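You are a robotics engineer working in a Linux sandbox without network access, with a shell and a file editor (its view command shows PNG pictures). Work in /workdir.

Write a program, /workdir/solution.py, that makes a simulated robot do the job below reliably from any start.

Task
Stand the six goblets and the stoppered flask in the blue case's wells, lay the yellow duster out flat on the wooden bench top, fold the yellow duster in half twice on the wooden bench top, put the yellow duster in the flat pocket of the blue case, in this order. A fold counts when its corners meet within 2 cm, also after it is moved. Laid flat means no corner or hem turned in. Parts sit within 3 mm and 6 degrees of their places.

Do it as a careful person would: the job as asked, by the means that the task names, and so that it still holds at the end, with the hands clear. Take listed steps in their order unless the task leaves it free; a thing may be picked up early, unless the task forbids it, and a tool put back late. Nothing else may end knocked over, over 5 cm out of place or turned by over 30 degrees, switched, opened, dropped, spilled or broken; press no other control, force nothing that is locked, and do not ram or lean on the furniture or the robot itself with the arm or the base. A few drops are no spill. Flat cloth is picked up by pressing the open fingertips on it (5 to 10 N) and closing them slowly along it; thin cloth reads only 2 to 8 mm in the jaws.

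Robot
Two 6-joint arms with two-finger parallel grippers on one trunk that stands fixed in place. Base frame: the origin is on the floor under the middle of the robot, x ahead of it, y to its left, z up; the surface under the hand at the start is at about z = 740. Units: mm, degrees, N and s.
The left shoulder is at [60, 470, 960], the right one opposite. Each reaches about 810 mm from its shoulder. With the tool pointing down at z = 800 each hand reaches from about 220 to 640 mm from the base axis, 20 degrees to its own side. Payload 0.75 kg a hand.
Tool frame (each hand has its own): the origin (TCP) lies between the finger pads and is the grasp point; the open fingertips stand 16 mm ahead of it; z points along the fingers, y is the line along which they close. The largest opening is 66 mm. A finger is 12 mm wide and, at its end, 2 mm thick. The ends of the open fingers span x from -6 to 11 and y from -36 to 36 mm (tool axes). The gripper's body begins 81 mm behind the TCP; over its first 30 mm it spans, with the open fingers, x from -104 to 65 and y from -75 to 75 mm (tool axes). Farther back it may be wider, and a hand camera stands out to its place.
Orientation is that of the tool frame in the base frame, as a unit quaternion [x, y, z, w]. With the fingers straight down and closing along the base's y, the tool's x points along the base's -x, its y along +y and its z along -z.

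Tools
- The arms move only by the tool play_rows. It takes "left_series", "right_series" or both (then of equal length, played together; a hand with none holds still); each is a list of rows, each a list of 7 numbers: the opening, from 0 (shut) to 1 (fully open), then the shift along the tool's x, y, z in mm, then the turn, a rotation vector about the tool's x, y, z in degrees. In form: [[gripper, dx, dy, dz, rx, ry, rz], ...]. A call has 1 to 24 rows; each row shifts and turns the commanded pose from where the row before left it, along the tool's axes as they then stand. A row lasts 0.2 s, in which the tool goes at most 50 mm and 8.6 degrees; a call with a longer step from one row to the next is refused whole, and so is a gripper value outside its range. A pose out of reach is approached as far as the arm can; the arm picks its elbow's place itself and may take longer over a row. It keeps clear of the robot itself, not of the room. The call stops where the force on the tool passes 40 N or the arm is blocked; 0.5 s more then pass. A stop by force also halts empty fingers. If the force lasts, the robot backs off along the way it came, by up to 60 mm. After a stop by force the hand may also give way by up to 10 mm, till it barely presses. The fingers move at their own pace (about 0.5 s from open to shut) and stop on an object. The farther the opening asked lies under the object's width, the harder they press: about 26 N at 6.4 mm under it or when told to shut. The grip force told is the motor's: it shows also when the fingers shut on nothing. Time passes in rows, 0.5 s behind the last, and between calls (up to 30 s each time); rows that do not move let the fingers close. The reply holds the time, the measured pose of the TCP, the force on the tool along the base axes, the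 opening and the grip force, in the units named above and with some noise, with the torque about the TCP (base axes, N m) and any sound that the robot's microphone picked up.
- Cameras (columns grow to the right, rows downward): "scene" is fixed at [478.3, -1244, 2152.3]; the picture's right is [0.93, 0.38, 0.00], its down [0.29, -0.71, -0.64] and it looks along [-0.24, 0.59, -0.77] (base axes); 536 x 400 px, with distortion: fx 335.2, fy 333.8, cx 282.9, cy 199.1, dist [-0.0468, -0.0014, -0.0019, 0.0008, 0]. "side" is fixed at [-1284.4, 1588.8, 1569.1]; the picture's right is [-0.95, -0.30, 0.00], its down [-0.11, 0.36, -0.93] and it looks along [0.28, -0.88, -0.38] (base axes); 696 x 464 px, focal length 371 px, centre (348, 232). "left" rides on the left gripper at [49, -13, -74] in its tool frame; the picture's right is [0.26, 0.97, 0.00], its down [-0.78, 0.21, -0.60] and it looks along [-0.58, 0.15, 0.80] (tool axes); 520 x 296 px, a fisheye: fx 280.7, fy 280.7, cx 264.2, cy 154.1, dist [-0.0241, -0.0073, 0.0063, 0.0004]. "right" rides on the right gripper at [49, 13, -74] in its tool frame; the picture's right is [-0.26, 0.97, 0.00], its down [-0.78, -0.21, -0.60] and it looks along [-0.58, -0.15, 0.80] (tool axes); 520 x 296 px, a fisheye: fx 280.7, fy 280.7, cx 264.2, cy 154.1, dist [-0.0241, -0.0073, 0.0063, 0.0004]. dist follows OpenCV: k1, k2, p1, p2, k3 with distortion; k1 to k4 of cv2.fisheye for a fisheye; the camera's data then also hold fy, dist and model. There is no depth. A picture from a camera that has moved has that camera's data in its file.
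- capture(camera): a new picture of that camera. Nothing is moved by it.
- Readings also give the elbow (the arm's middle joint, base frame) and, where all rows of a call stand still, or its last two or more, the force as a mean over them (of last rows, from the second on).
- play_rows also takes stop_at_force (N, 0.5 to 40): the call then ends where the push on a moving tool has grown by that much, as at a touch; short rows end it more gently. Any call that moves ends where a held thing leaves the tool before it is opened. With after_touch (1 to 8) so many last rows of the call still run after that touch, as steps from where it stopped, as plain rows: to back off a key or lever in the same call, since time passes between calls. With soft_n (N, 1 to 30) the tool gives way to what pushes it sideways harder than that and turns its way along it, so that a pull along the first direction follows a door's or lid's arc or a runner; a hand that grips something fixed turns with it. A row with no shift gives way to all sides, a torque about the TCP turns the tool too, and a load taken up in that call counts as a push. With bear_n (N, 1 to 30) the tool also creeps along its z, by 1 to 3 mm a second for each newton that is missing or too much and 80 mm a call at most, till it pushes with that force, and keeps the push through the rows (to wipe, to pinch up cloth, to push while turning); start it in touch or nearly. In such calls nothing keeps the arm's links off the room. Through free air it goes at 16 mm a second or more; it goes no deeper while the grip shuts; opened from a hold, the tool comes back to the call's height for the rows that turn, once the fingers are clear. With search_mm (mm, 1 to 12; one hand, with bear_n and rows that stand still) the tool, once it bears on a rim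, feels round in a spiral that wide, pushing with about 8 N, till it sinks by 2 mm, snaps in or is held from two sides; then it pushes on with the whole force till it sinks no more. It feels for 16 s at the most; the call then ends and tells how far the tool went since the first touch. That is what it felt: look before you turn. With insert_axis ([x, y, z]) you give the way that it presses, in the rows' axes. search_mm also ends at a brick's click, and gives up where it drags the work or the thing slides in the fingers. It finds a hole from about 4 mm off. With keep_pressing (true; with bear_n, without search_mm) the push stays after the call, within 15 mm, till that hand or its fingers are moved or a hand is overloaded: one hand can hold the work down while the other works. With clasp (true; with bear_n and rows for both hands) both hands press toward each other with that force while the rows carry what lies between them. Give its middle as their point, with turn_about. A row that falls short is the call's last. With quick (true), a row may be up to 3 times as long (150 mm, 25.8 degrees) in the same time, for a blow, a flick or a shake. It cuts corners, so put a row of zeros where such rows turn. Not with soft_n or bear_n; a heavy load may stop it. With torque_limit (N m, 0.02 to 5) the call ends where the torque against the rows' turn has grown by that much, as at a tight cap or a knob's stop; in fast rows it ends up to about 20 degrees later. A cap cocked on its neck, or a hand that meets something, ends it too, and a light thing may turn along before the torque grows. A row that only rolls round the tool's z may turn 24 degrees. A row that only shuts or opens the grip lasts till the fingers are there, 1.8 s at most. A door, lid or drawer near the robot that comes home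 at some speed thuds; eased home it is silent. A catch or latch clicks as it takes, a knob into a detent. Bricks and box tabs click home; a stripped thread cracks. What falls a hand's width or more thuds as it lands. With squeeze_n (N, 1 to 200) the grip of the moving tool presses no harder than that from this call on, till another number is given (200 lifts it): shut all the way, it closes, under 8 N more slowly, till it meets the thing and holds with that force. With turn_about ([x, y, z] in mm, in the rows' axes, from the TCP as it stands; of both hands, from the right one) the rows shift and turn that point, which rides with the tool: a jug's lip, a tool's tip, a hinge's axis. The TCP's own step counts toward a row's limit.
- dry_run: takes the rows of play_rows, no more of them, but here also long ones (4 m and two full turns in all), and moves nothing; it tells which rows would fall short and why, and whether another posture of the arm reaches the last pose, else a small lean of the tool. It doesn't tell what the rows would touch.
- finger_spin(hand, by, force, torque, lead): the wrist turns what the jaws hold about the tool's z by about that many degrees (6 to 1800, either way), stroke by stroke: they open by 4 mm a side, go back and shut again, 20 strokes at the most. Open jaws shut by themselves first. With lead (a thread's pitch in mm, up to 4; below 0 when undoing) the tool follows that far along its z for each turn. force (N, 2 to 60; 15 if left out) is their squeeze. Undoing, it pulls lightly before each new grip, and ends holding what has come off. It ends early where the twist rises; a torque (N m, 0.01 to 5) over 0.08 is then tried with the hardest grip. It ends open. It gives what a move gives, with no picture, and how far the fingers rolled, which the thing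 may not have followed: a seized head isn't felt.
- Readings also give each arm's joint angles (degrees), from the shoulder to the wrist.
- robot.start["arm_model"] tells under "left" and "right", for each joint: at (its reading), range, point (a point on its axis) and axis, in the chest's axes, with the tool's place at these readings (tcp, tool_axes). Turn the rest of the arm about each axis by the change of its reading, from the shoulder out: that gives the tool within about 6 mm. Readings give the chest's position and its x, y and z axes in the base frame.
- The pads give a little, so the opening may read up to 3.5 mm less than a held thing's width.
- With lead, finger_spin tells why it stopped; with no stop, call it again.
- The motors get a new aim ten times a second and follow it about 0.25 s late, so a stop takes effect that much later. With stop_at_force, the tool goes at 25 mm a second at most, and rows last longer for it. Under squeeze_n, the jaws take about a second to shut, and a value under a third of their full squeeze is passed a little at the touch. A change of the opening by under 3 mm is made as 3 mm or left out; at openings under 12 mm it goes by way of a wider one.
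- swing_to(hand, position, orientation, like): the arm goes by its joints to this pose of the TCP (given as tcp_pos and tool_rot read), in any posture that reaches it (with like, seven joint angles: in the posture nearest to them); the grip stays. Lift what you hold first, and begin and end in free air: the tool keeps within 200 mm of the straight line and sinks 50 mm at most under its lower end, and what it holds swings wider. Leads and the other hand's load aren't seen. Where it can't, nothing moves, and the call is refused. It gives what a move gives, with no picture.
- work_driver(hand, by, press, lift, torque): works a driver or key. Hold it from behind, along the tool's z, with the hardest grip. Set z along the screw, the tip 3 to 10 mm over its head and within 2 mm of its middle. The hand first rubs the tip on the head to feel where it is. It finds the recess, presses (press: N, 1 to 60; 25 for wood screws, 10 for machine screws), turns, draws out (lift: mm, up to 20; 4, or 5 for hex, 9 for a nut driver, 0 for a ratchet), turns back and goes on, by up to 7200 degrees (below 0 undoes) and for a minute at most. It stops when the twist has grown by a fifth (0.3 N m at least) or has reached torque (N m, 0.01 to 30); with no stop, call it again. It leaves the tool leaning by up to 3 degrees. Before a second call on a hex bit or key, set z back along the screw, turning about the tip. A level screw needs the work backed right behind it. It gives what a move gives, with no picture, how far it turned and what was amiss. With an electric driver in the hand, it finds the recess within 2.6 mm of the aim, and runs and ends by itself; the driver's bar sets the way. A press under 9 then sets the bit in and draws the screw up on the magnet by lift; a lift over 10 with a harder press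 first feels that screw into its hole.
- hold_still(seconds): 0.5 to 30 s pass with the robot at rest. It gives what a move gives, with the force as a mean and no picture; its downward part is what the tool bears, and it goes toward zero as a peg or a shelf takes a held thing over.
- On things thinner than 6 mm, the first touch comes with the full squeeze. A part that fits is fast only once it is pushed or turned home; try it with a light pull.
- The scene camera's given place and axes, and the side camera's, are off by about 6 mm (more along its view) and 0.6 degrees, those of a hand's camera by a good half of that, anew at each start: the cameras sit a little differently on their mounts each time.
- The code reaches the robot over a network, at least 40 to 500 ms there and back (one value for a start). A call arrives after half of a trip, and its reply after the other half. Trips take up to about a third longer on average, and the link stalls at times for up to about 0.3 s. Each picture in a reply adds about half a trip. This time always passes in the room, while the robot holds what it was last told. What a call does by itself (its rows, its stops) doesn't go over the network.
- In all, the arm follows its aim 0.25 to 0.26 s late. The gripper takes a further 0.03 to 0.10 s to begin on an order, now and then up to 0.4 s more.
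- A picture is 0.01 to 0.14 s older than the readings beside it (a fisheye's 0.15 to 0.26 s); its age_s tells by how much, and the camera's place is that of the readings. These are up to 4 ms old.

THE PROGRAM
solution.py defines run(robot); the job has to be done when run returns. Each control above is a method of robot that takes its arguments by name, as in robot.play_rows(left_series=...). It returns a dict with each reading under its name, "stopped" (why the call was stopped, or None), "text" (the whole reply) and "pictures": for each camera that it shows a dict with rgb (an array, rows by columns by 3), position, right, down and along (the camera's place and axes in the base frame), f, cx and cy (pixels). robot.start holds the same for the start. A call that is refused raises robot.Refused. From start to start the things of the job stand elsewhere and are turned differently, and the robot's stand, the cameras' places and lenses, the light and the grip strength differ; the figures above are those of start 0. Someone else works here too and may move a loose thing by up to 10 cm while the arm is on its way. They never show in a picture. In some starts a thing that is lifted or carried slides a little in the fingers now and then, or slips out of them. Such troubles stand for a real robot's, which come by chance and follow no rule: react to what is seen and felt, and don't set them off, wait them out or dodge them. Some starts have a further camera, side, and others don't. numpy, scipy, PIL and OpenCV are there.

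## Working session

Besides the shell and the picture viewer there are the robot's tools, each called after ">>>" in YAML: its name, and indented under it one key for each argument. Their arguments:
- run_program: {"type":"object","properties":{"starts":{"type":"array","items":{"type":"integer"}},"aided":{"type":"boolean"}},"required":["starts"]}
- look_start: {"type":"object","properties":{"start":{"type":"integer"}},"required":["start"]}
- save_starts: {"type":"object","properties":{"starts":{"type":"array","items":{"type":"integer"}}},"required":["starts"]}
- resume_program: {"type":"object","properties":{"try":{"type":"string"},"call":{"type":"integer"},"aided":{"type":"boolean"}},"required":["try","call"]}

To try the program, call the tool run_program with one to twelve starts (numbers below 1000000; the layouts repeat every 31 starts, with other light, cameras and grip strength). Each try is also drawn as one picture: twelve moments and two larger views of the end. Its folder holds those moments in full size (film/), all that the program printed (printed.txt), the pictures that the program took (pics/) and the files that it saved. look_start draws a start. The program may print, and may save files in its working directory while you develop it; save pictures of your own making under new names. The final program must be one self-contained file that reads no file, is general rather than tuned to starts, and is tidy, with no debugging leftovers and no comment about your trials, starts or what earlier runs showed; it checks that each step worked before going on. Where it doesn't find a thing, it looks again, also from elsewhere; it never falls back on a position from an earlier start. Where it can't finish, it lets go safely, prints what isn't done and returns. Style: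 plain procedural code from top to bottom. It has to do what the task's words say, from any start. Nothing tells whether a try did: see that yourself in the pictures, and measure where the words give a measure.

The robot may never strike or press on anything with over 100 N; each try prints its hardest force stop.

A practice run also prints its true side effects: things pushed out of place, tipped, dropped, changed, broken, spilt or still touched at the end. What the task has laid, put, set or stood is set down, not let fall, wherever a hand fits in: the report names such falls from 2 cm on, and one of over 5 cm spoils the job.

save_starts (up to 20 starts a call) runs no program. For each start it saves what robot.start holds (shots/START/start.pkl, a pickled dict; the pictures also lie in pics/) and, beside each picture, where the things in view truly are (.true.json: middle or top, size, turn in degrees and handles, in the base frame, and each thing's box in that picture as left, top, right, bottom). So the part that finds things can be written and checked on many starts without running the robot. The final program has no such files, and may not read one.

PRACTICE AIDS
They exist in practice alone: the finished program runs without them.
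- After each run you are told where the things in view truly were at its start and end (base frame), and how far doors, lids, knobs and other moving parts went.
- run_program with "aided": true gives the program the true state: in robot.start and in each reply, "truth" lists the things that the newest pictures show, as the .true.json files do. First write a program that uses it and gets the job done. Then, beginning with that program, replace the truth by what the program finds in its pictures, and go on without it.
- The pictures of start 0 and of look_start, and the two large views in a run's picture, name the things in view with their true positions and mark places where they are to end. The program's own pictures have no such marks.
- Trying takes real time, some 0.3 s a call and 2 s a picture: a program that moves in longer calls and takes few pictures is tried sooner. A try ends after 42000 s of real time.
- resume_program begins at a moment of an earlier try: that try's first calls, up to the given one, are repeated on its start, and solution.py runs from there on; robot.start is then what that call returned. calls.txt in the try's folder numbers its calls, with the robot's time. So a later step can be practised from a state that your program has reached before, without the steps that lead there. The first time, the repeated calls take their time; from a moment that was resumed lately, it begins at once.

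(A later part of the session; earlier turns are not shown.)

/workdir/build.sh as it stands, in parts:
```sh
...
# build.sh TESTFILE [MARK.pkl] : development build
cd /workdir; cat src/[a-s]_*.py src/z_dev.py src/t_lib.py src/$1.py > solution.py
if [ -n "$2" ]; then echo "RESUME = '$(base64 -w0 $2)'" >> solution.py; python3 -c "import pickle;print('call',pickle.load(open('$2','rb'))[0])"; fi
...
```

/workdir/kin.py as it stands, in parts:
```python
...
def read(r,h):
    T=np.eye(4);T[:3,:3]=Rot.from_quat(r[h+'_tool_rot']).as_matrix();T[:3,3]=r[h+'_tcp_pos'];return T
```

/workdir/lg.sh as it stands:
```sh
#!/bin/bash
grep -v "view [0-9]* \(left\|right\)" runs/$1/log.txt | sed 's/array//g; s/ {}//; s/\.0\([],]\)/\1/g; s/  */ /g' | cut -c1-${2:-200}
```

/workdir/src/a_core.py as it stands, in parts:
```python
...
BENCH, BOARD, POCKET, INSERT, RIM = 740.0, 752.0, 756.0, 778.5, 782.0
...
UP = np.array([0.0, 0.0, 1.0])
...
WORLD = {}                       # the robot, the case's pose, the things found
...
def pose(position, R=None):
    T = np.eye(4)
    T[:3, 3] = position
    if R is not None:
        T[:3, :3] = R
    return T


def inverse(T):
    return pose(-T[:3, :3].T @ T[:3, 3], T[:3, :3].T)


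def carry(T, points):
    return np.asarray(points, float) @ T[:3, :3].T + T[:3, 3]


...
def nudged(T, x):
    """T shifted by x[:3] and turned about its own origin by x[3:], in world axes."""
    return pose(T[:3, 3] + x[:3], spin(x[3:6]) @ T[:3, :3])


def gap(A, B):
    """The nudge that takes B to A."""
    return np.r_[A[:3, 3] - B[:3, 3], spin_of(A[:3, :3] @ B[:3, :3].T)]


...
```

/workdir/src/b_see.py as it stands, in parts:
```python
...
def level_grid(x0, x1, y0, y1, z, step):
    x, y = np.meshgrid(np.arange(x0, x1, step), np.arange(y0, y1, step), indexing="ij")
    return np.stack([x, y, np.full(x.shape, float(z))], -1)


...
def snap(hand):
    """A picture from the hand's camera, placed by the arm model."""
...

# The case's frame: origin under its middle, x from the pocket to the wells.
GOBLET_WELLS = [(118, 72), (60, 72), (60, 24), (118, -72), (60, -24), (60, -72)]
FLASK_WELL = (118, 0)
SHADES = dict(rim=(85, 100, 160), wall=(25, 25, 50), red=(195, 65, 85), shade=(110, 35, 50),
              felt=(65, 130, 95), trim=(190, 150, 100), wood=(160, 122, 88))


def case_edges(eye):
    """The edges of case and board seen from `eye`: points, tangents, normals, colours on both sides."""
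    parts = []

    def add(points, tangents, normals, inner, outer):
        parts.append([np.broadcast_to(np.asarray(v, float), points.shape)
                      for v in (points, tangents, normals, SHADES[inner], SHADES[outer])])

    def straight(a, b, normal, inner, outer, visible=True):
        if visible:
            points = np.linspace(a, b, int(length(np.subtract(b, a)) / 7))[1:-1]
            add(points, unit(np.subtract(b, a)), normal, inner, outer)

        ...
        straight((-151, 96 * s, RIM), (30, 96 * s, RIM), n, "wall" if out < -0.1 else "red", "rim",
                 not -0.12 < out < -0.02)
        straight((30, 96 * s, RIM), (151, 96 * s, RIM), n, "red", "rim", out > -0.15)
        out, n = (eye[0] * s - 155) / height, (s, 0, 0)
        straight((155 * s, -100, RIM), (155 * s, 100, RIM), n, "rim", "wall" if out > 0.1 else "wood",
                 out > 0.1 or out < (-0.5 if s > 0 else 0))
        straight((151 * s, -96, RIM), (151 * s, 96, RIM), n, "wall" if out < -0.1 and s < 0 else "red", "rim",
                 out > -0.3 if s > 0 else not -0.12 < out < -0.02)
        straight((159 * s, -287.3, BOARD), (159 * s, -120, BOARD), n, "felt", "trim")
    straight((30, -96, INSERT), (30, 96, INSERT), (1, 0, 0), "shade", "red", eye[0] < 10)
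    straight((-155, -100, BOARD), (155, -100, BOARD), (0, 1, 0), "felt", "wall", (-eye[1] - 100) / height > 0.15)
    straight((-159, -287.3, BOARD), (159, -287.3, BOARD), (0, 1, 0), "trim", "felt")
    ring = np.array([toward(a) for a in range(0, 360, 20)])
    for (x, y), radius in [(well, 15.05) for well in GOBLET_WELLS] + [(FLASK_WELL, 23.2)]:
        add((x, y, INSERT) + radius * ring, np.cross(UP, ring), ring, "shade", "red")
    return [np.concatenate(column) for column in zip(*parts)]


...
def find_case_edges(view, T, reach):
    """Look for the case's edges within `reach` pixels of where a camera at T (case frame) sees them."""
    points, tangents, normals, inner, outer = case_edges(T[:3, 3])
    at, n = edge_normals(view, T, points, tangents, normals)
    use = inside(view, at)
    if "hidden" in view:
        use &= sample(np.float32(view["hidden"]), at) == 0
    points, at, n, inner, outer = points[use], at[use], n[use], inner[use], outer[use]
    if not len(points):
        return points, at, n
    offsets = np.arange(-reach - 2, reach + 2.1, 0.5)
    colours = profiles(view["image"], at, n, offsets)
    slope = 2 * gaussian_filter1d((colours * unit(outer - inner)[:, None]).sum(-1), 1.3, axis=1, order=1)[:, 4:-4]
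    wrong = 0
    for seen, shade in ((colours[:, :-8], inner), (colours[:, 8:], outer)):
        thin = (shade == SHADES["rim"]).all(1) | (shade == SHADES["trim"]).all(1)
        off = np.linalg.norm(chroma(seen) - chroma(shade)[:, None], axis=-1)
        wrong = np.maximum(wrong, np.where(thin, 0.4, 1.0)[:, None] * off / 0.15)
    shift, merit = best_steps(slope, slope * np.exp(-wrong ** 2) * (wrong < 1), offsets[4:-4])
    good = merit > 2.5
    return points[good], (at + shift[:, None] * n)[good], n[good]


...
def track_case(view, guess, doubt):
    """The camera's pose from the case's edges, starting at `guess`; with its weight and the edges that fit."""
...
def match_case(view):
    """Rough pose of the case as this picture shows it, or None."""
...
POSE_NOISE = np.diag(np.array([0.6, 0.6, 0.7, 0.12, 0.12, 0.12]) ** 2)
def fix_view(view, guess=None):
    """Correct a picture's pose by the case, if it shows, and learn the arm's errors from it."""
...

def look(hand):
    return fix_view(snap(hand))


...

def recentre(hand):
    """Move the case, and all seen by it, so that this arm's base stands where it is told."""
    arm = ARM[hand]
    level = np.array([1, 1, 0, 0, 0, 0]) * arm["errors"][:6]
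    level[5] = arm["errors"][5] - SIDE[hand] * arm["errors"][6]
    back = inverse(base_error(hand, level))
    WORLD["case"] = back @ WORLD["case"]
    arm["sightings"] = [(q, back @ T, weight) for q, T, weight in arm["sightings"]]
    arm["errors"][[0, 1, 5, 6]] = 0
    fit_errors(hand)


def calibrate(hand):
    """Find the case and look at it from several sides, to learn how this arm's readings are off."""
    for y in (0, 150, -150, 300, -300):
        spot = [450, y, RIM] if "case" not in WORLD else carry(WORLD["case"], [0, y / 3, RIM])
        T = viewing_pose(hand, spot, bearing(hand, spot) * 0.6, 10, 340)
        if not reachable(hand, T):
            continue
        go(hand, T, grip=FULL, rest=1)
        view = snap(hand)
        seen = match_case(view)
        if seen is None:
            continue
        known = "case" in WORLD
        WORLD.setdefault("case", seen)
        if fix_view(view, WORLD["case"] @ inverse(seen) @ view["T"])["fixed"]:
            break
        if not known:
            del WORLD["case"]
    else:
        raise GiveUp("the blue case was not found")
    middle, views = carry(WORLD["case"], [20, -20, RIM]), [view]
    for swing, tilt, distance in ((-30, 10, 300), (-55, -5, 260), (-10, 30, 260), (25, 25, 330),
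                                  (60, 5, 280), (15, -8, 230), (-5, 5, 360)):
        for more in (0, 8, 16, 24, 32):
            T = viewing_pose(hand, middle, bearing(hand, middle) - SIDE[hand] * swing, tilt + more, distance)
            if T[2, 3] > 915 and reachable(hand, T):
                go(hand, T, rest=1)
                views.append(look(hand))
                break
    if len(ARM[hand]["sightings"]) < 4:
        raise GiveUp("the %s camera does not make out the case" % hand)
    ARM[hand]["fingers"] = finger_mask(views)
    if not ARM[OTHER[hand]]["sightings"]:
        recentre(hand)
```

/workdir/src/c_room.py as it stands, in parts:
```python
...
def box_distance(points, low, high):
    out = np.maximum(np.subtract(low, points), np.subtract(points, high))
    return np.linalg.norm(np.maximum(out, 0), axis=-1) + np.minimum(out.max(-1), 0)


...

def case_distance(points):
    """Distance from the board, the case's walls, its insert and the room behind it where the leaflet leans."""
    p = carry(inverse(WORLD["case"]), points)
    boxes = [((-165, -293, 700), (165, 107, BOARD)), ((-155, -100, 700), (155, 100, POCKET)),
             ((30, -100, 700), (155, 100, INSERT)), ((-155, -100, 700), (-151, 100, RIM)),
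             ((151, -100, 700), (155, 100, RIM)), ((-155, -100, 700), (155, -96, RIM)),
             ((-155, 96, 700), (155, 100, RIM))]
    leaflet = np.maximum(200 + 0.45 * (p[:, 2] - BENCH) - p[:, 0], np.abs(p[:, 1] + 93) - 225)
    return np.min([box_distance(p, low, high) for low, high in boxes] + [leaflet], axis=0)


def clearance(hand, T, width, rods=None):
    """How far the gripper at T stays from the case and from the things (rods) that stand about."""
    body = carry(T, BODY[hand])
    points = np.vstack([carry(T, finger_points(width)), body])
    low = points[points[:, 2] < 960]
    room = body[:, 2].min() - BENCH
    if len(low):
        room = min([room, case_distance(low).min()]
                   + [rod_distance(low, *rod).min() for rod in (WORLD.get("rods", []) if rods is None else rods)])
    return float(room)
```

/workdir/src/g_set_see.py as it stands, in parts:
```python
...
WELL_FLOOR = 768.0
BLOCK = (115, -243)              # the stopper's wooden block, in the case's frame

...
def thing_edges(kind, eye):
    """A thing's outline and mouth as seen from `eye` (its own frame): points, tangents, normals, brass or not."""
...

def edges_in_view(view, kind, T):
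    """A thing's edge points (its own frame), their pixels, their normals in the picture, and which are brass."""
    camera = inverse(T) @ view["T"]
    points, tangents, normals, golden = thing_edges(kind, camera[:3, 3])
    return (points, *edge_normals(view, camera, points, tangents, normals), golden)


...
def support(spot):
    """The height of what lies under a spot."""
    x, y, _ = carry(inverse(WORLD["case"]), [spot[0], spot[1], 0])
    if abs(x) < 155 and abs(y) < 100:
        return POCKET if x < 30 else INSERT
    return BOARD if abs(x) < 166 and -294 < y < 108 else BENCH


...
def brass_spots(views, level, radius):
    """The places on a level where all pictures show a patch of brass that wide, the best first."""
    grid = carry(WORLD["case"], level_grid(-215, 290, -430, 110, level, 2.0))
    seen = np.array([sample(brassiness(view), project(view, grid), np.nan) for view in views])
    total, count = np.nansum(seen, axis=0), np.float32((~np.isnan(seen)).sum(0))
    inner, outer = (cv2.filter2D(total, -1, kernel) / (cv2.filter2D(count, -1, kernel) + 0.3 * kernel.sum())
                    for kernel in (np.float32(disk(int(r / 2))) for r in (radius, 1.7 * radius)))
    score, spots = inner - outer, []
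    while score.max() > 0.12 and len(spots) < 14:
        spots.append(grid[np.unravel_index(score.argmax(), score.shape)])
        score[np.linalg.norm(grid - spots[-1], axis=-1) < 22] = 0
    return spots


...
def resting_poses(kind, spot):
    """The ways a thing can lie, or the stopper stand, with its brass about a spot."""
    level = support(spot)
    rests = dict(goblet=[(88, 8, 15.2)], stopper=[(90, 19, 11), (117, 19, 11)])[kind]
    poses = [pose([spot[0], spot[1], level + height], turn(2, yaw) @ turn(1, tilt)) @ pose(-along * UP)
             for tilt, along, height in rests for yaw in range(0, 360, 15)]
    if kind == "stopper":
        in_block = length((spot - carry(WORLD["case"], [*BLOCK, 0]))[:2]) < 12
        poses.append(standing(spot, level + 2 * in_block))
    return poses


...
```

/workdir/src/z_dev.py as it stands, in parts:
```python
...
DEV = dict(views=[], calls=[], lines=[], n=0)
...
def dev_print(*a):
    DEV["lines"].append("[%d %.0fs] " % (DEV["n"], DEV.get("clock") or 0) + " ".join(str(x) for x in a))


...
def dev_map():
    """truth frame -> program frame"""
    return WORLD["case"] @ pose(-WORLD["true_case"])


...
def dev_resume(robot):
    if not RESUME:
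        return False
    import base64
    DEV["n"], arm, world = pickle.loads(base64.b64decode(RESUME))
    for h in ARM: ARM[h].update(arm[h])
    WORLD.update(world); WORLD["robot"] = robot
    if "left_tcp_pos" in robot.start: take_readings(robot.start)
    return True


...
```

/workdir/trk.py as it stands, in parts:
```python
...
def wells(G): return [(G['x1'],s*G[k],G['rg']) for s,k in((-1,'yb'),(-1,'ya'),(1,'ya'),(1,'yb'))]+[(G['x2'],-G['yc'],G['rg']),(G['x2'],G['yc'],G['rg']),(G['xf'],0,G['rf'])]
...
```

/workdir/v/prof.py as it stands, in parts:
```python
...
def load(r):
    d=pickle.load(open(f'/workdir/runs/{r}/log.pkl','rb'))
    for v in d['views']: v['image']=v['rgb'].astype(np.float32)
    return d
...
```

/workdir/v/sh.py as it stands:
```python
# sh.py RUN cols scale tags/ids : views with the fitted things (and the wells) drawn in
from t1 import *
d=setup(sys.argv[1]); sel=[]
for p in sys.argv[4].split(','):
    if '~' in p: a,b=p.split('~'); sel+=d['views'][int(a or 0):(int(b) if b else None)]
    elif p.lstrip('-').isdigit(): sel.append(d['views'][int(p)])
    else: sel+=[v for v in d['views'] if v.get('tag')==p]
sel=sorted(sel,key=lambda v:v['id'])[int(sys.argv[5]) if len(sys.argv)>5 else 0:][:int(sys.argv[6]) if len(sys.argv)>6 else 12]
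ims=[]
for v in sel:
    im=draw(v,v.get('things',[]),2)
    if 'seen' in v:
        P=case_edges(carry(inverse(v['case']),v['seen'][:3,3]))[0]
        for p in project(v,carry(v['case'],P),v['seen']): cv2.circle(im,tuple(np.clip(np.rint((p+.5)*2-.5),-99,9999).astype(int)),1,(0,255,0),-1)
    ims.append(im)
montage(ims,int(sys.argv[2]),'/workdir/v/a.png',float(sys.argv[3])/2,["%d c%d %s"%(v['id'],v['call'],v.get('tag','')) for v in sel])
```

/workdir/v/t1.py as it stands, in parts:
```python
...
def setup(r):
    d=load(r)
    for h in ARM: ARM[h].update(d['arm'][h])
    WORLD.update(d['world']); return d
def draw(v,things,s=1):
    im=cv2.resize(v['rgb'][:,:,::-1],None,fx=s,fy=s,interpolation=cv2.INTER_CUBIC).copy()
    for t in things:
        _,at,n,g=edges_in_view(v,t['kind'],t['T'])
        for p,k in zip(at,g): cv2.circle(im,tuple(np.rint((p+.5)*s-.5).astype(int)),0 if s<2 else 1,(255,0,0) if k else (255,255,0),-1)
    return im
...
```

```bash
cd /workdir && ./lg.sh 034_start2 150 | grep -v "goblet \[\|flask \[\|well (" ; cd v && python3 sh.py 034_start2 3 1 held 0 6
```

```text
[23 29s] plan 17.2 [(([ 486., -205., 806.]), -72, 50), (([571., 54., 822.]), 36, 50)]
[23 29s] travel at 853 rows 1 16 2
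[27 38s] at [ 0. -0.1 -0.8 0.3 -0. -0.3]
[28 40s] shut 31.5 [-0.1 -0.6 -1.9 0.1 -0.1 -0.3]
[28 40s] travel at 929 rows 8 32 6
[32 53s] held [-0.5 0. 1.4 -0.7 -0.2 -0.2] 0.46 case [ 0.2 0.4 0.7 0.1 -0.1 -0. ] 13
[32 53s] OFFSET 0 0 room 18
[33 56s] stopped: out of reach
[33 56s] end [-0.9 -1. -8. ] [-8.1 -8.6 9. ] 31.5 out of reach
[34 56s] held [-0.4 -0.3 -0.1 -0.1 0.8 0.1] 0.17 case [-1.4 1.4 0.6 0.2 -0.2 0. ] 25
[34 56s] seen [-0.9 1. -6.8] lean 11.5 true (([-3., -2., 3.]), 12, 'case', ([0., 1.]))
[37 59s] held [-0.2 0. -0.3 -0.6 1.5 0.1] 0.42 case [0. 0. 0. 0. 0. 0.] 0
[37 59s] OFFSET 0 1 room 15
[38 62s] stopped: out of reach
[38 62s] end [3.8 0.7 3.9] [-6.9 -9.5 8.2] 31.5 out of reach
[39 62s] held [ 0.4 0.1 -0. 0.2 0.3 0. ] 0.4 case [-0.6 1.4 2.2 -0.1 -0.3 0.1] 15
[39 62s] seen [4.2 0.7 3.9] lean 8.4 true (([ 0., 2., 15.]), 10, 'case', ([0., 1.]))
[41 65s] stopped: out of reach
[42 65s] held [-0.2 -0.1 0. 0. -0.1 -0. ] 0.72 case [0. 0. 0. 0. 0. 0.] 0
[42 65s] OFFSET 0 -1 room 15
[43 68s] end [ 7. 3.7 19.9] [-13.6 -17.2 3.3] 31.5 None
[44 68s] held [-0.1 -0. -0.4 -0.4 1.2 0. ] 0.55 case [ 0.3 -0.8 1.4 0.1 -0.1 -0.2] 15
[44 68s] seen [ 6.9 3.7 19.5] lean 1.5 true (([ 4., 8., 32.]), 4, 'case', ([0., 1.]))
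[47 72s] held [ 0.5 0.1 0.5 0.4 -1.7 -0.2] 0.66 case [0. 0. 0. 0. 0. 0.] 0
[47 72s] OFFSET 1.5 0 room 16
[48 76s] stopped: out of reach
[48 76s] end [ 7.7 3.7 25.5] [-7. -8.6 7.6] 31.5 out of reach
[49 76s] held [-0.1 -0.1 0. 0.1 -0.5 -0.1] 0.39 case [0. 0. 0. 0. 0. 0.] 0
[49 76s] seen [ 7.5 3.7 25.5] lean 12.4 true (([ 0., 6., 36.]), 13, 'case', ([0., 1.]))
[52 79s] held [-0.3 0. -0.2 -0.1 0.6 0.1] 0.44 case [0. 0. 0. 0. 0. 0.] 0
[52 79s] OFFSET -1.5 0 room 16
[53 82s] stopped: out of reach
[53 82s] end [ 5.2 -0.3 4.9] [-6.8 -6.7 8.5] 31.5 out of reach
[54 82s] held [ 1. 0.4 -0. 0.3 -0.5 -0. ] 0.27 case [-1.1 1.2 1. 0.2 -0.2 -0. ] 16
[54 82s] seen [5.2 1.3 6.3] lean 11.2 true (([ 1., 1., 16.]), 13, 'case', ([0., 1.]))
[57 85s] held [0.2 0. 0.1 0.1 0.1 0. ] 0.44 case [0. 0. 0. 0. 0. 0.] 0
[57 85s] OFFSET 0 2 room 16
[58 88s] end [5.5 1.5 0.4] [ -8.2 -12.2 4.9] 31.5 None
[59 88s] held [-0.3 -0. -0.3 -0.1 1. 0.1] 0.49 case [-0.2 1.4 1.2 0.3 -0.2 -0. ] 20
[59 88s] seen [6.1 3. 1.7] lean 4.4 true (([ 3., 4., 12.]), 7, 'case', ([0., 1.]))
[61 91s] stopped: out of reach
[62 91s] held [ 0. -0. 0.2 0.1 -0.6 -0.1] 0.63 case [0. 0. 0. 0. 0. 0.] 0
[62 91s] OFFSET 0 -2 room 15
[63 95s] end [ 7.5 3.9 20.1] [-13.5 -17.5 3.6] 31.5 None
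[64 95s] held [-0.1 0.2 -0.4 -0.4 1.4 0. ] 0.53 case [ 0.3 -0.3 1.3 0.2 -0.1 -0.1] 14
[64 95s] seen [ 7.5 4.1 19.7] lean 1.5 true (([ 4., 9., 32.]), 5, 'case', ([0., 1.]))
[67 99s] held [ 0.4 -0.1 0.4 0.2 -1.6 -0.3] 0.61 case [0. 0. 0. 0. 0. 0.] 0
[67 99s] OFFSET 0 0 room 15
[68 102s] stopped: out of reach
[68 102s] end [ 6. 3.8 23.3] [-7. -8.9 7.6] 31.5 out of reach
[69 102s] held [-0.6 -0.4 0.3 0.2 -0.5 -0. ] 0.37 case [ 0.6 -0.3 2.1 -0.1 -0.2 0. ] 13
[69 102s] seen [ 5.3 3.8 23.6] lean 10.7 true (([-1., 5., 34.]), 12, 'case', ([0., 1.]))
[79 120s] plan 23.0 [(([ 379., -163., 804.]), 48, 5), (([513., -89., 820.]), 36, 5)]
[79 120s] travel at 864 rows 1 7 2
[83 128s] at [-0.3 -0.5 1.4 -0.1 0. 0.1]
[85 130s] shut 32.2 [ 0.6 0.3 0.5 0.2 -0.1 -0.3]
[85 130s] travel at 840 rows 3 6 2
[87 133s] held [ 0.7 0.2 -2.4 -0.1 -0.2 -0.1] 0.74 case [-0.6 0. -0.3 0.1 0.1 0.2] 87
[87 133s] OFFSET 0 0 room 24
[88 137s] end [ -0.2 0.8 -12.7] [-17.4 -15.8 0.9] 32.2 None
[89 137s] held [ 2.7 1.6 -1.7 1.1 -1.5 -0. ] 0.81 case [ 0.6 0.2 0.3 0.1 0.1 -0. ] 46
[89 137s] seen [ 4.1 -0.5 -13.7] lean 1.8 true (([0., 1., 0.]), 1, 'case', ([0., 0.]))
[92 140s] held [-2.8 -1.2 0.8 -0.8 1.2 0. ] 0.59 case [ 0.8 0.2 -0.2 0.2 0. 0. ] 94
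[92 140s] OFFSET 0 1 room 24
[93 144s] end [ 0.6 0.6 -12.4] [-18.5 -15.3 1. ] 32.0 None
[94 144s] held [ 2.8 1.2 -1.5 1.1 -1.7 -0. ] 0.75 case [ 1.1 -0.1 0.3 0.1 0. 0. ] 43
[94 144s] seen [ 3.6 -0.7 -13.4] lean 2.0 true (([-1., 1., 1.]), 0, 'case', ([0., 0.]))
[97 147s] held [-2.6 -0.9 0.8 -0.7 1.2 0. ] 0.64 case [ 1.4 0.4 -0.4 0.2 0.1 0.1] 93
[97 147s] OFFSET 0 -1 room 24
[98 151s] end [ 0.5 0.1 -12.4] [-18.1 -14.9 -0.9] 32.0 None
[99 151s] held [ 2.8 0.9 -1.5 0.8 -1.7 -0. ] 0.71 case [1.2 0.3 0. 0.2 0.1 0.1] 39
[99 151s] seen [ 3. -1. -13.4] lean 1.9 true (([-1., -1., 1.]), 0, 'case', ([0., 0.]))
[102 154s] held [-3. -1. 1.1 -0.6 1.3 0.1] 0.7 case [ 1.4 0.3 -0.6 0.2 0.1 0.1] 92
[102 154s] OFFSET 1.5 0 room 24
[103 158s] end [ 1.8 0.4 -12. ] [-19.3 -15.7 -0.7] 32.0 None
[104 158s] held [ 1.7 1. -1.3 0.9 -0.7 -0. ] 0.65 case [1.4 0.1 0.2 0.1 0.1 0. ] 40
[104 158s] seen [ 3.5 -0.3 -12.5] lean 1.0 true (([0., 1., 2.]), 1, 'case', ([0., 0.]))
[107 161s] held [-1.7 -1.2 0.5 -1. 0.7 -0.1] 0.62 case [ 1.6 0.4 -0.7 0.2 0.1 0.1] 91
[107 161s] OFFSET -1.5 0 room 24
[108 165s] end [ 2.5 0.6 -3.8] [-15.7 -12.3 5.1] 31.7 None
[109 165s] held [-2.6 -2. 0.1 -2.4 4. 0. ] 0.75 case [ 0.9 -0.1 0.1 0.1 -0.1 0. ] 54
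[109 165s] seen [-1.5 0. -2.9] lean 3.5 true (([-1., 0., 10.]), 4, 'case', ([0., 0.]))
[112 168s] held [-0.4 -0.8 0.2 -0.6 -0. -0.1] 0.82 case [ 1.8 0.4 -0.6 0.2 0.1 0.1] 100
[112 168s] OFFSET 0 2 room 24
[113 172s] end [ 0.1 0.3 -12.3] [-15.2 -13.9 1.6] 31.7 None
[114 172s] held [ 4.2 2.3 -3. 0.5 -1.3 -0. ] 0.74 case [ 1.3 0.3 0.3 0. -0. 0.1] 45
[114 172s] seen [ 4.5 -0.8 -14.2] lean 1.3 true (([-1., 1., 0.]), 1, 'case', ([-1., 0.]))
[117 176s] held [-3.1 -1.1 0.6 -0.4 1.6 0.2] 0.67 case [ 2.2 0.1 -0.8 0.2 0.2 0.1] 103
[117 176s] OFFSET 0 -2 room 25
[118 179s] end [ -0.5 0. -13.8] [-16. -13.2 0.2] 31.7 None
[119 179s] held [ 3.5 1.4 -1.7 0.7 -2. -0. ] 0.77 case [ 2.5 1.2 0.3 -0. -0.1 0.3] 44
[119 179s] seen [ 4.2 -0.8 -14.3] lean 2.1 true (([-3., -1., 0.]), 0, 'case', ([-2., 0.]))
[122 183s] held [-3.6 -1.3 0.7 -0.5 1.9 0.2] 0.69 case [ 3.6 0.9 -0.9 0.2 0.1 0.3] 92
[122 183s] OFFSET 3 0 room 25
[123 186s] end [ 2.1 0.2 -13.7] [-15.7 -13.5 1.4] 31.7 None
[124 186s] held [ 2.6 0.9 -1.3 0.5 -1.4 0. ] 0.73 case [ 3. 1.1 0.4 -0. -0.1 0.3] 45
[124 186s] seen [ 4.4 -0.9 -13.7] lean 1.1 true (([-2., 0., 0.]), 1, 'case', ([-2., 0.]))
[127 190s] held [-2.8 -1.2 0.6 -0.5 1.4 0.1] 0.61 case [ 3.8 0.9 -0.8 0.2 0.1 0.3] 93
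[127 190s] OFFSET -3 0 room 24
[128 194s] end [ -1.1 0.2 -11. ] [-13.5 -11.8 0.5] 31.7 None
[129 194s] held [ 3.2 1.6 -1.3 1.1 -2.1 -0. ] 0.77 case [ 4.5 1.9 0.3 -0. -0.1 0.4] 43
[129 194s] seen [ 3.5 -0.7 -11.2] lean 2.7 true (([-5., -2., 3.]), 1, 'case', ([-3., -1.]))
[132 197s] held [-2.9 -1.8 0.7 -1. 1.3 -0. ] 0.75 case [ 5.6 1.8 -1. 0.1 -0.1 0.6] 89
[132 197s] OFFSET 0 3 room 25
[133 200s] end [ 4.7 3. -3.4] [-13. -12.1 6.8] 31.7 None
[134 200s] held [-0.5 0. -0.1 -0.1 0.9 0. ] 0.77 case [ 4.8 2.2 0.4 -0. -0.2 0.5] 57
[134 200s] seen [ 3.9 3.5 -2.1] lean 0.4 true (([-5., 2., 11.]), 1, 'case', ([-4., -1.]))
[137 204s] held [-0.3 -0.3 0.2 -0. 0. -0. ] 0.76 case [ 5.8 1.9 -0.8 0.2 -0. 0.6] 93
[137 204s] OFFSET 0 0 room 24
[138 208s] end [ -0.5 -0.1 -13.5] [-15.9 -13.7 2.2] 31.7 None
[139 208s] held [ 3.1 1.4 -1.7 0.7 -1.6 -0. ] 0.72 case [ 2.1 3.4 2.3 0.2 -0.3 0.3] 0
[139 208s] seen [ -3.4 -0.1 -14.5] lean 1.6 true (([-6., -3., 0.]), 1, 'case', ([-5., -2.]))
[147 220s] real time 221
```

View /workdir/v/a.png

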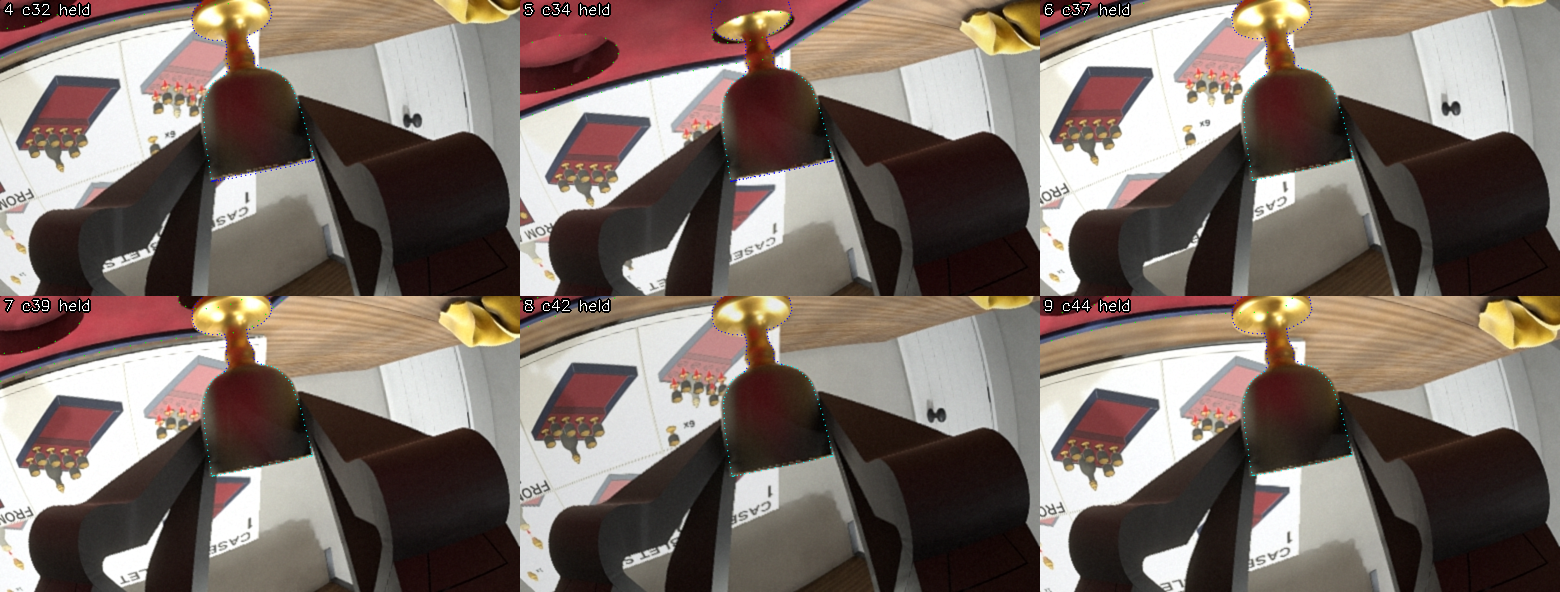

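```bash
cd /workdir && python3 - <<'E'
import pickle,re
import solution
d=pickle.load(open('runs/034_start2/log.pkl','rb'))
for c in d['calls']:
    if c[0] in (31,33,38,41):
        t=c[3]
        print(c[0],[l for l in t.split('\n') if not l.startswith(('left_','chest','right_torque','right_f','right_g','right_el','right joints'))])
print(d['arm']['right']['lag'], d['arm']['right']['errors'].round(2))
print(d['calls'][20][4][:2])
import pickle
s=pickle.load(open('shots/2/start.pkl','rb')); print(s['arm_model']['right'])
E
```

```text
31 ['clock: 52.8', 'right_tcp_pos: [559.2, 49.3, 850.5]', 'right_tool_rot: [-0.266, 0.801, 0.171, 0.508]', 'right_contact_force: [-8.3, -6.8, 8.3]', 'right_joint angles: [49.2, 55.3, 0.0, 63.9, 73.1, -11.6, -67.3]']
33 ['clock: 55.9', 'right_tcp_pos: [560.8, 48.4, 822.3]', 'right_tool_rot: [-0.271, 0.816, 0.166, 0.483]', 'right_contact_force: [-8.1, -8.6, 9.0]', 'right_joint angles: [48.7, 58.5, 0.0, 61.0, 87.6, -9.9, -81.4]', "right hand out of reach, approached as far as the arm can: row 10 (row 10: the arm can't take that pose from this posture; short by 3.0 mm and 2.0 degrees)"]
38 ['clock: 61.8', 'right_tcp_pos: [565.2, 54.2, 836.2]', 'right_tool_rot: [-0.274, 0.82, 0.163, 0.476]', 'right_contact_force: [-6.9, -9.5, 8.2]', 'right_joint angles: [48.7, 58.5, 0.0, 57.3, 113.4, -10.6, -107.7]', "right hand out of reach, approached as far as the arm can: row 11 (row 11: the arm can't take that pose from this posture; short by 3.0 mm and 2.0 degrees)"]
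41 ['clock: 64.6', 'right_tcp_pos: [567.4, 51.7, 862.6]', 'right_tool_rot: [-0.261, 0.806, 0.175, 0.501]', 'right_contact_force: [10.0, 10.2, -13.5]', 'right_joint angles: [48.6, 55.5, 0.0, 60.4, 92.2, -10.3, -85.9]', "right hand out of reach, approached as far as the arm can: row 2 (row 2: the arm can't take that pose from this posture; short by 5.0 mm and 2.0 degrees)"]
[[ 0.  -0.1  0.4  0.3 -0.1  0.1]
 [-0.1 -0.3 -0.3 -0.1 -0.7 -0.2]] [ 1.4 -1.3  1.8 -0.4  0.5  0.   0.1 -0.3  0.1 -1.1 -1.1  1.5 -0.   0.  -0.1  0.2  2.7  3.1 -1.9  0.3  0.1 -0. ]
[{'name': 'small goblet', 'centre': [305.0, -217.0, 782.0], 'size': [34.0, 34.0, 60.0], 'yaw': -112.0, 'tilt': 0, 'foot_top_z': [752.0, 812.0]}, {'name': 'small goblet', 'centre': [563.0, 57.0, 813.0], 'size': [34.0, 34.0, 60.0], 'yaw': -59.0, 'tilt': 10, 'foot_top_z': [780.0, 846.0]}]
{'at': [60.07, 11.5, 0.0, 73.47, 0.06, 95.93, 59.81], 'range': [[-175.0, 175.0], [-104.0, 70.0], [0.0, 0.0], [2.0, 178.0], [-175.0, 175.0], [-105.0, 126.0], [-175.0, 175.0]], 'point': [[60.0, -470.0, -48.1], [60.0, -470.0, 0.0], [60.0, -470.0, 0.0], [119.0, -367.6, 282.1], [218.4, -194.9, 299.6], [268.1, -108.6, 308.4], [267.1, -110.0, 203.7]], 'axis': [[0.0, 0.0, 1.0], [-0.8667, 0.4989, 0.0], [0.0, 0.0, 0.0], [-0.8667, 0.4989, 0.0], [0.497, 0.8633, 0.0876], [-0.8667, 0.4988, 0.0011], [-0.0088, -0.0131, -0.9999]], 'slides': [False, False, False, False, False, False, False], 'tcp': [266.4, -111.2, 108.7], 'tool_axes': [[-1.0, -0.0038, 0.0081], [-0.0039, 0.9999, -0.013], [-0.008, -0.0131, -0.9999]]}
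```

```bash
cd /workdir
grep -n "WORLD\[\"case\"\]\|look(\|fix_view" src/[d-f]_*.py | cut -c1-170
python3 - <<'E'
import re
s=open('src/b_see.py').read()
s=s.replace('''FLASK_WELL = (118, 0)
''','''FLASK_WELL = (118, 0)
WELLS = np.array([(*well, 15.2) for well in GOBLET_WELLS] + [(*FLASK_WELL, 23.3)])
''')
s=s.replace('''# The case's frame: origin under its middle, x from the pocket to the wells.''','''# The case's frame: origin under its middle, x from the pocket to the wells. The board's is the same until the case shifts.''')
s=s.replace('''def case_edges(eye):
    """The edges of case and board seen from `eye`: points, tangents, normals, colours on both sides."""''','''def case_edges(eye, board):
    """The edges of the case, and of the board if asked: points, tangents, normals, colours on both sides."""''')
s=s.replace('''straight((159 * s, -287.3, BOARD), (159 * s, -120, BOARD), n, "felt", "trim")''','''straight((159 * s, -287.3, BOARD), (159 * s, -120, BOARD), n, "felt", "trim", board)''')
s=s.replace('''(0, 1, 0), "trim", "felt")''','''(0, 1, 0), "trim", "felt", board)''')
s=s.replace('''    for (x, y), radius in [(well, 15.05) for well in GOBLET_WELLS] + [(FLASK_WELL, 23.2)]:''','''    for x, y, radius in WELLS:''')
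s=s.replace('''case_edges(T[:3, 3])
''','''case_edges(T[:3, 3], view.get("board", False))
''')
s=s.replace('''def look(hand):
    return fix_view(snap(hand))
''','''def follow_case(view, spread):
    """Correct a picture's pose by the case, which may have shifted by about `spread`; returns the edges that fit."""
    C, case = view["T"], WORLD["case"]
    J = np.eye(6)[:, [0, 1, 5]]
    J[:3, 2] = np.radians(np.cross(UP, C[:3, 3] - case[:3, 3]))
    free = np.diag([1, 1, 0.05]) * spread ** 2
    doubt = POSE_NOISE + J @ free @ J.T
    T, _, fits = track_case(view, C, doubt)
    if fits >= 25:
        x, y, yaw = -free @ J.T @ np.linalg.solve(doubt, gap(T, C))
        WORLD["case"] = nudged(case, np.array([x, y, 0, 0, 0, yaw]))
        view["T"] = WORLD["case"] @ inverse(case) @ T
    dev_print("case", view.get("id"), "fits", fits, "moved", gap(WORLD["case"], WORLD["board"])[[0, 1, 5]].round(1), "camera", gap(view["T"], C).round(1)); view["case"] = WORLD["case"]  #DEV
    return fits


def look(hand):
    return fix_view(snap(hand))
''')
s=s.replace('''        view = snap(hand)
        seen = match_case(view)''','''        view = snap(hand)
        view["board"] = True
        seen = match_case(view)''')
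s=s.replace('''                views.append(look(hand))
''','''                views.append(snap(hand))
                views[-1]["board"] = True
                fix_view(views[-1])
''')
s=s.replace('''        recentre(hand)
''','''        recentre(hand)
        WORLD["board"] = WORLD["case"]
''')
open('src/b_see.py','w').write(s)

s=open('src/c_room.py').read()
a=s.index('def case_distance'); b=s.index('def clearance')
s=s[:a]+'''def case_distance(points):
    """Distance from the case's walls and insert, from the board and from the room behind it where the leaflet leans."""
    p, b = (carry(inverse(WORLD[frame]), points) for frame in ("case", "board"))
    boxes = [((-155, -100, 700), (155, 100, POCKET)), ((30, -100, 700), (155, 100, INSERT)),
             ((-155, -100, 700), (-151, 100, RIM)), ((151, -100, 700), (155, 100, RIM)),
             ((-155, -100, 700), (155, -96, RIM)), ((-155, 96, 700), (155, 100, RIM))]
    board = box_distance(b, (-165, -293, 700), (165, 107, BOARD))
    leaflet = np.maximum(200 + 0.45 * (b[:, 2] - BENCH) - b[:, 0], np.abs(b[:, 1] + 93) - 225)
    return np.min([box_distance(p, low, high) for low, high in boxes] + [board, leaflet], axis=0)


'''+s[b:]
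open('src/c_room.py','w').write(s)

s=open('src/g_set_see.py').read()
s=s.replace("in the case's frame","in the board's frame")
s=s.replace('''def edges_in_view(view, kind, T):''','''def sunken(points, eye):
    """Which points in a well are hidden by its edge."""
    p, e = (carry(inverse(WORLD["case"]), v) for v in (points, eye))
    top = p + (e - p) * ((INSERT - p[:, 2]) / (e[2] - p[:, 2]))[:, None]
    outside = (np.linalg.norm(top[:, None, :2] - WELLS[:, :2], axis=-1) - WELLS[:, 2]).min(1)
    return (p[:, 2] < INSERT + 1) & (p[:, 0] > 30) & (np.abs(p[:, 1]) < 96) & (outside > -1.5)


def edges_in_view(view, kind, T):''')
s=s.replace('''    points, tangents, normals, golden = thing_edges(kind, camera[:3, 3])
''','''    edges = thing_edges(kind, camera[:3, 3])
    hidden = sunken(carry(T, edges[0]), view["T"][:3, 3])
    points, tangents, normals, golden = (column[~hidden] for column in edges)
''')
s=s.replace('''    x, y, _ = carry(inverse(WORLD["case"]), [spot[0], spot[1], 0])
    if abs(x) < 155 and abs(y) < 100:
        return POCKET if x < 30 else INSERT
''','''    x, y, _ = carry(inverse(WORLD["case"]), [spot[0], spot[1], 0])
    if abs(x) < 155 and abs(y) < 100:
        return POCKET if x < 30 else INSERT
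    x, y, _ = carry(inverse(WORLD["board"]), [spot[0], spot[1], 0])
''')
s=s.replace('carry(WORLD["case"], level_grid(-215','carry(WORLD["board"], level_grid(-215').replace('carry(WORLD["case"], [*BLOCK','carry(WORLD["board"], [*BLOCK')
open('src/g_set_see.py','w').write(s)
s=open('src/z_dev.py').read()
s=s.replace('return WORLD["case"] @ pose(-WORLD["true_case"])','return WORLD["board"] @ pose(-WORLD["true_case"])')
s=s.replace('''WORLD["robot"] = robot
''','''WORLD["robot"] = robot; WORLD.setdefault("board", WORLD["case"])
''')
open('src/z_dev.py','w').write(s)
s=open('v/sh.py').read()
s=s.replace("v['seen'][:3,3]))[0]","v['seen'][:3,3]),False)[0]")
s=s.replace("    im=draw(","    WORLD['case']=v['case']; im=draw(")
open('v/sh.py','w').write(s)
s=open('v/t1.py').read()
s=s.replace("WORLD.update(d['world']); return d","WORLD.clear(); WORLD.update(d['world']); WORLD.setdefault('board',WORLD['case']); return d")
open('v/t1.py','w').write(s)
E
```

```text
src/e_cloth.py:61:    return float(carry(WORLD["case"], [[-165, 107, 0], [165, 107, 0]])[:, 1].max())
```

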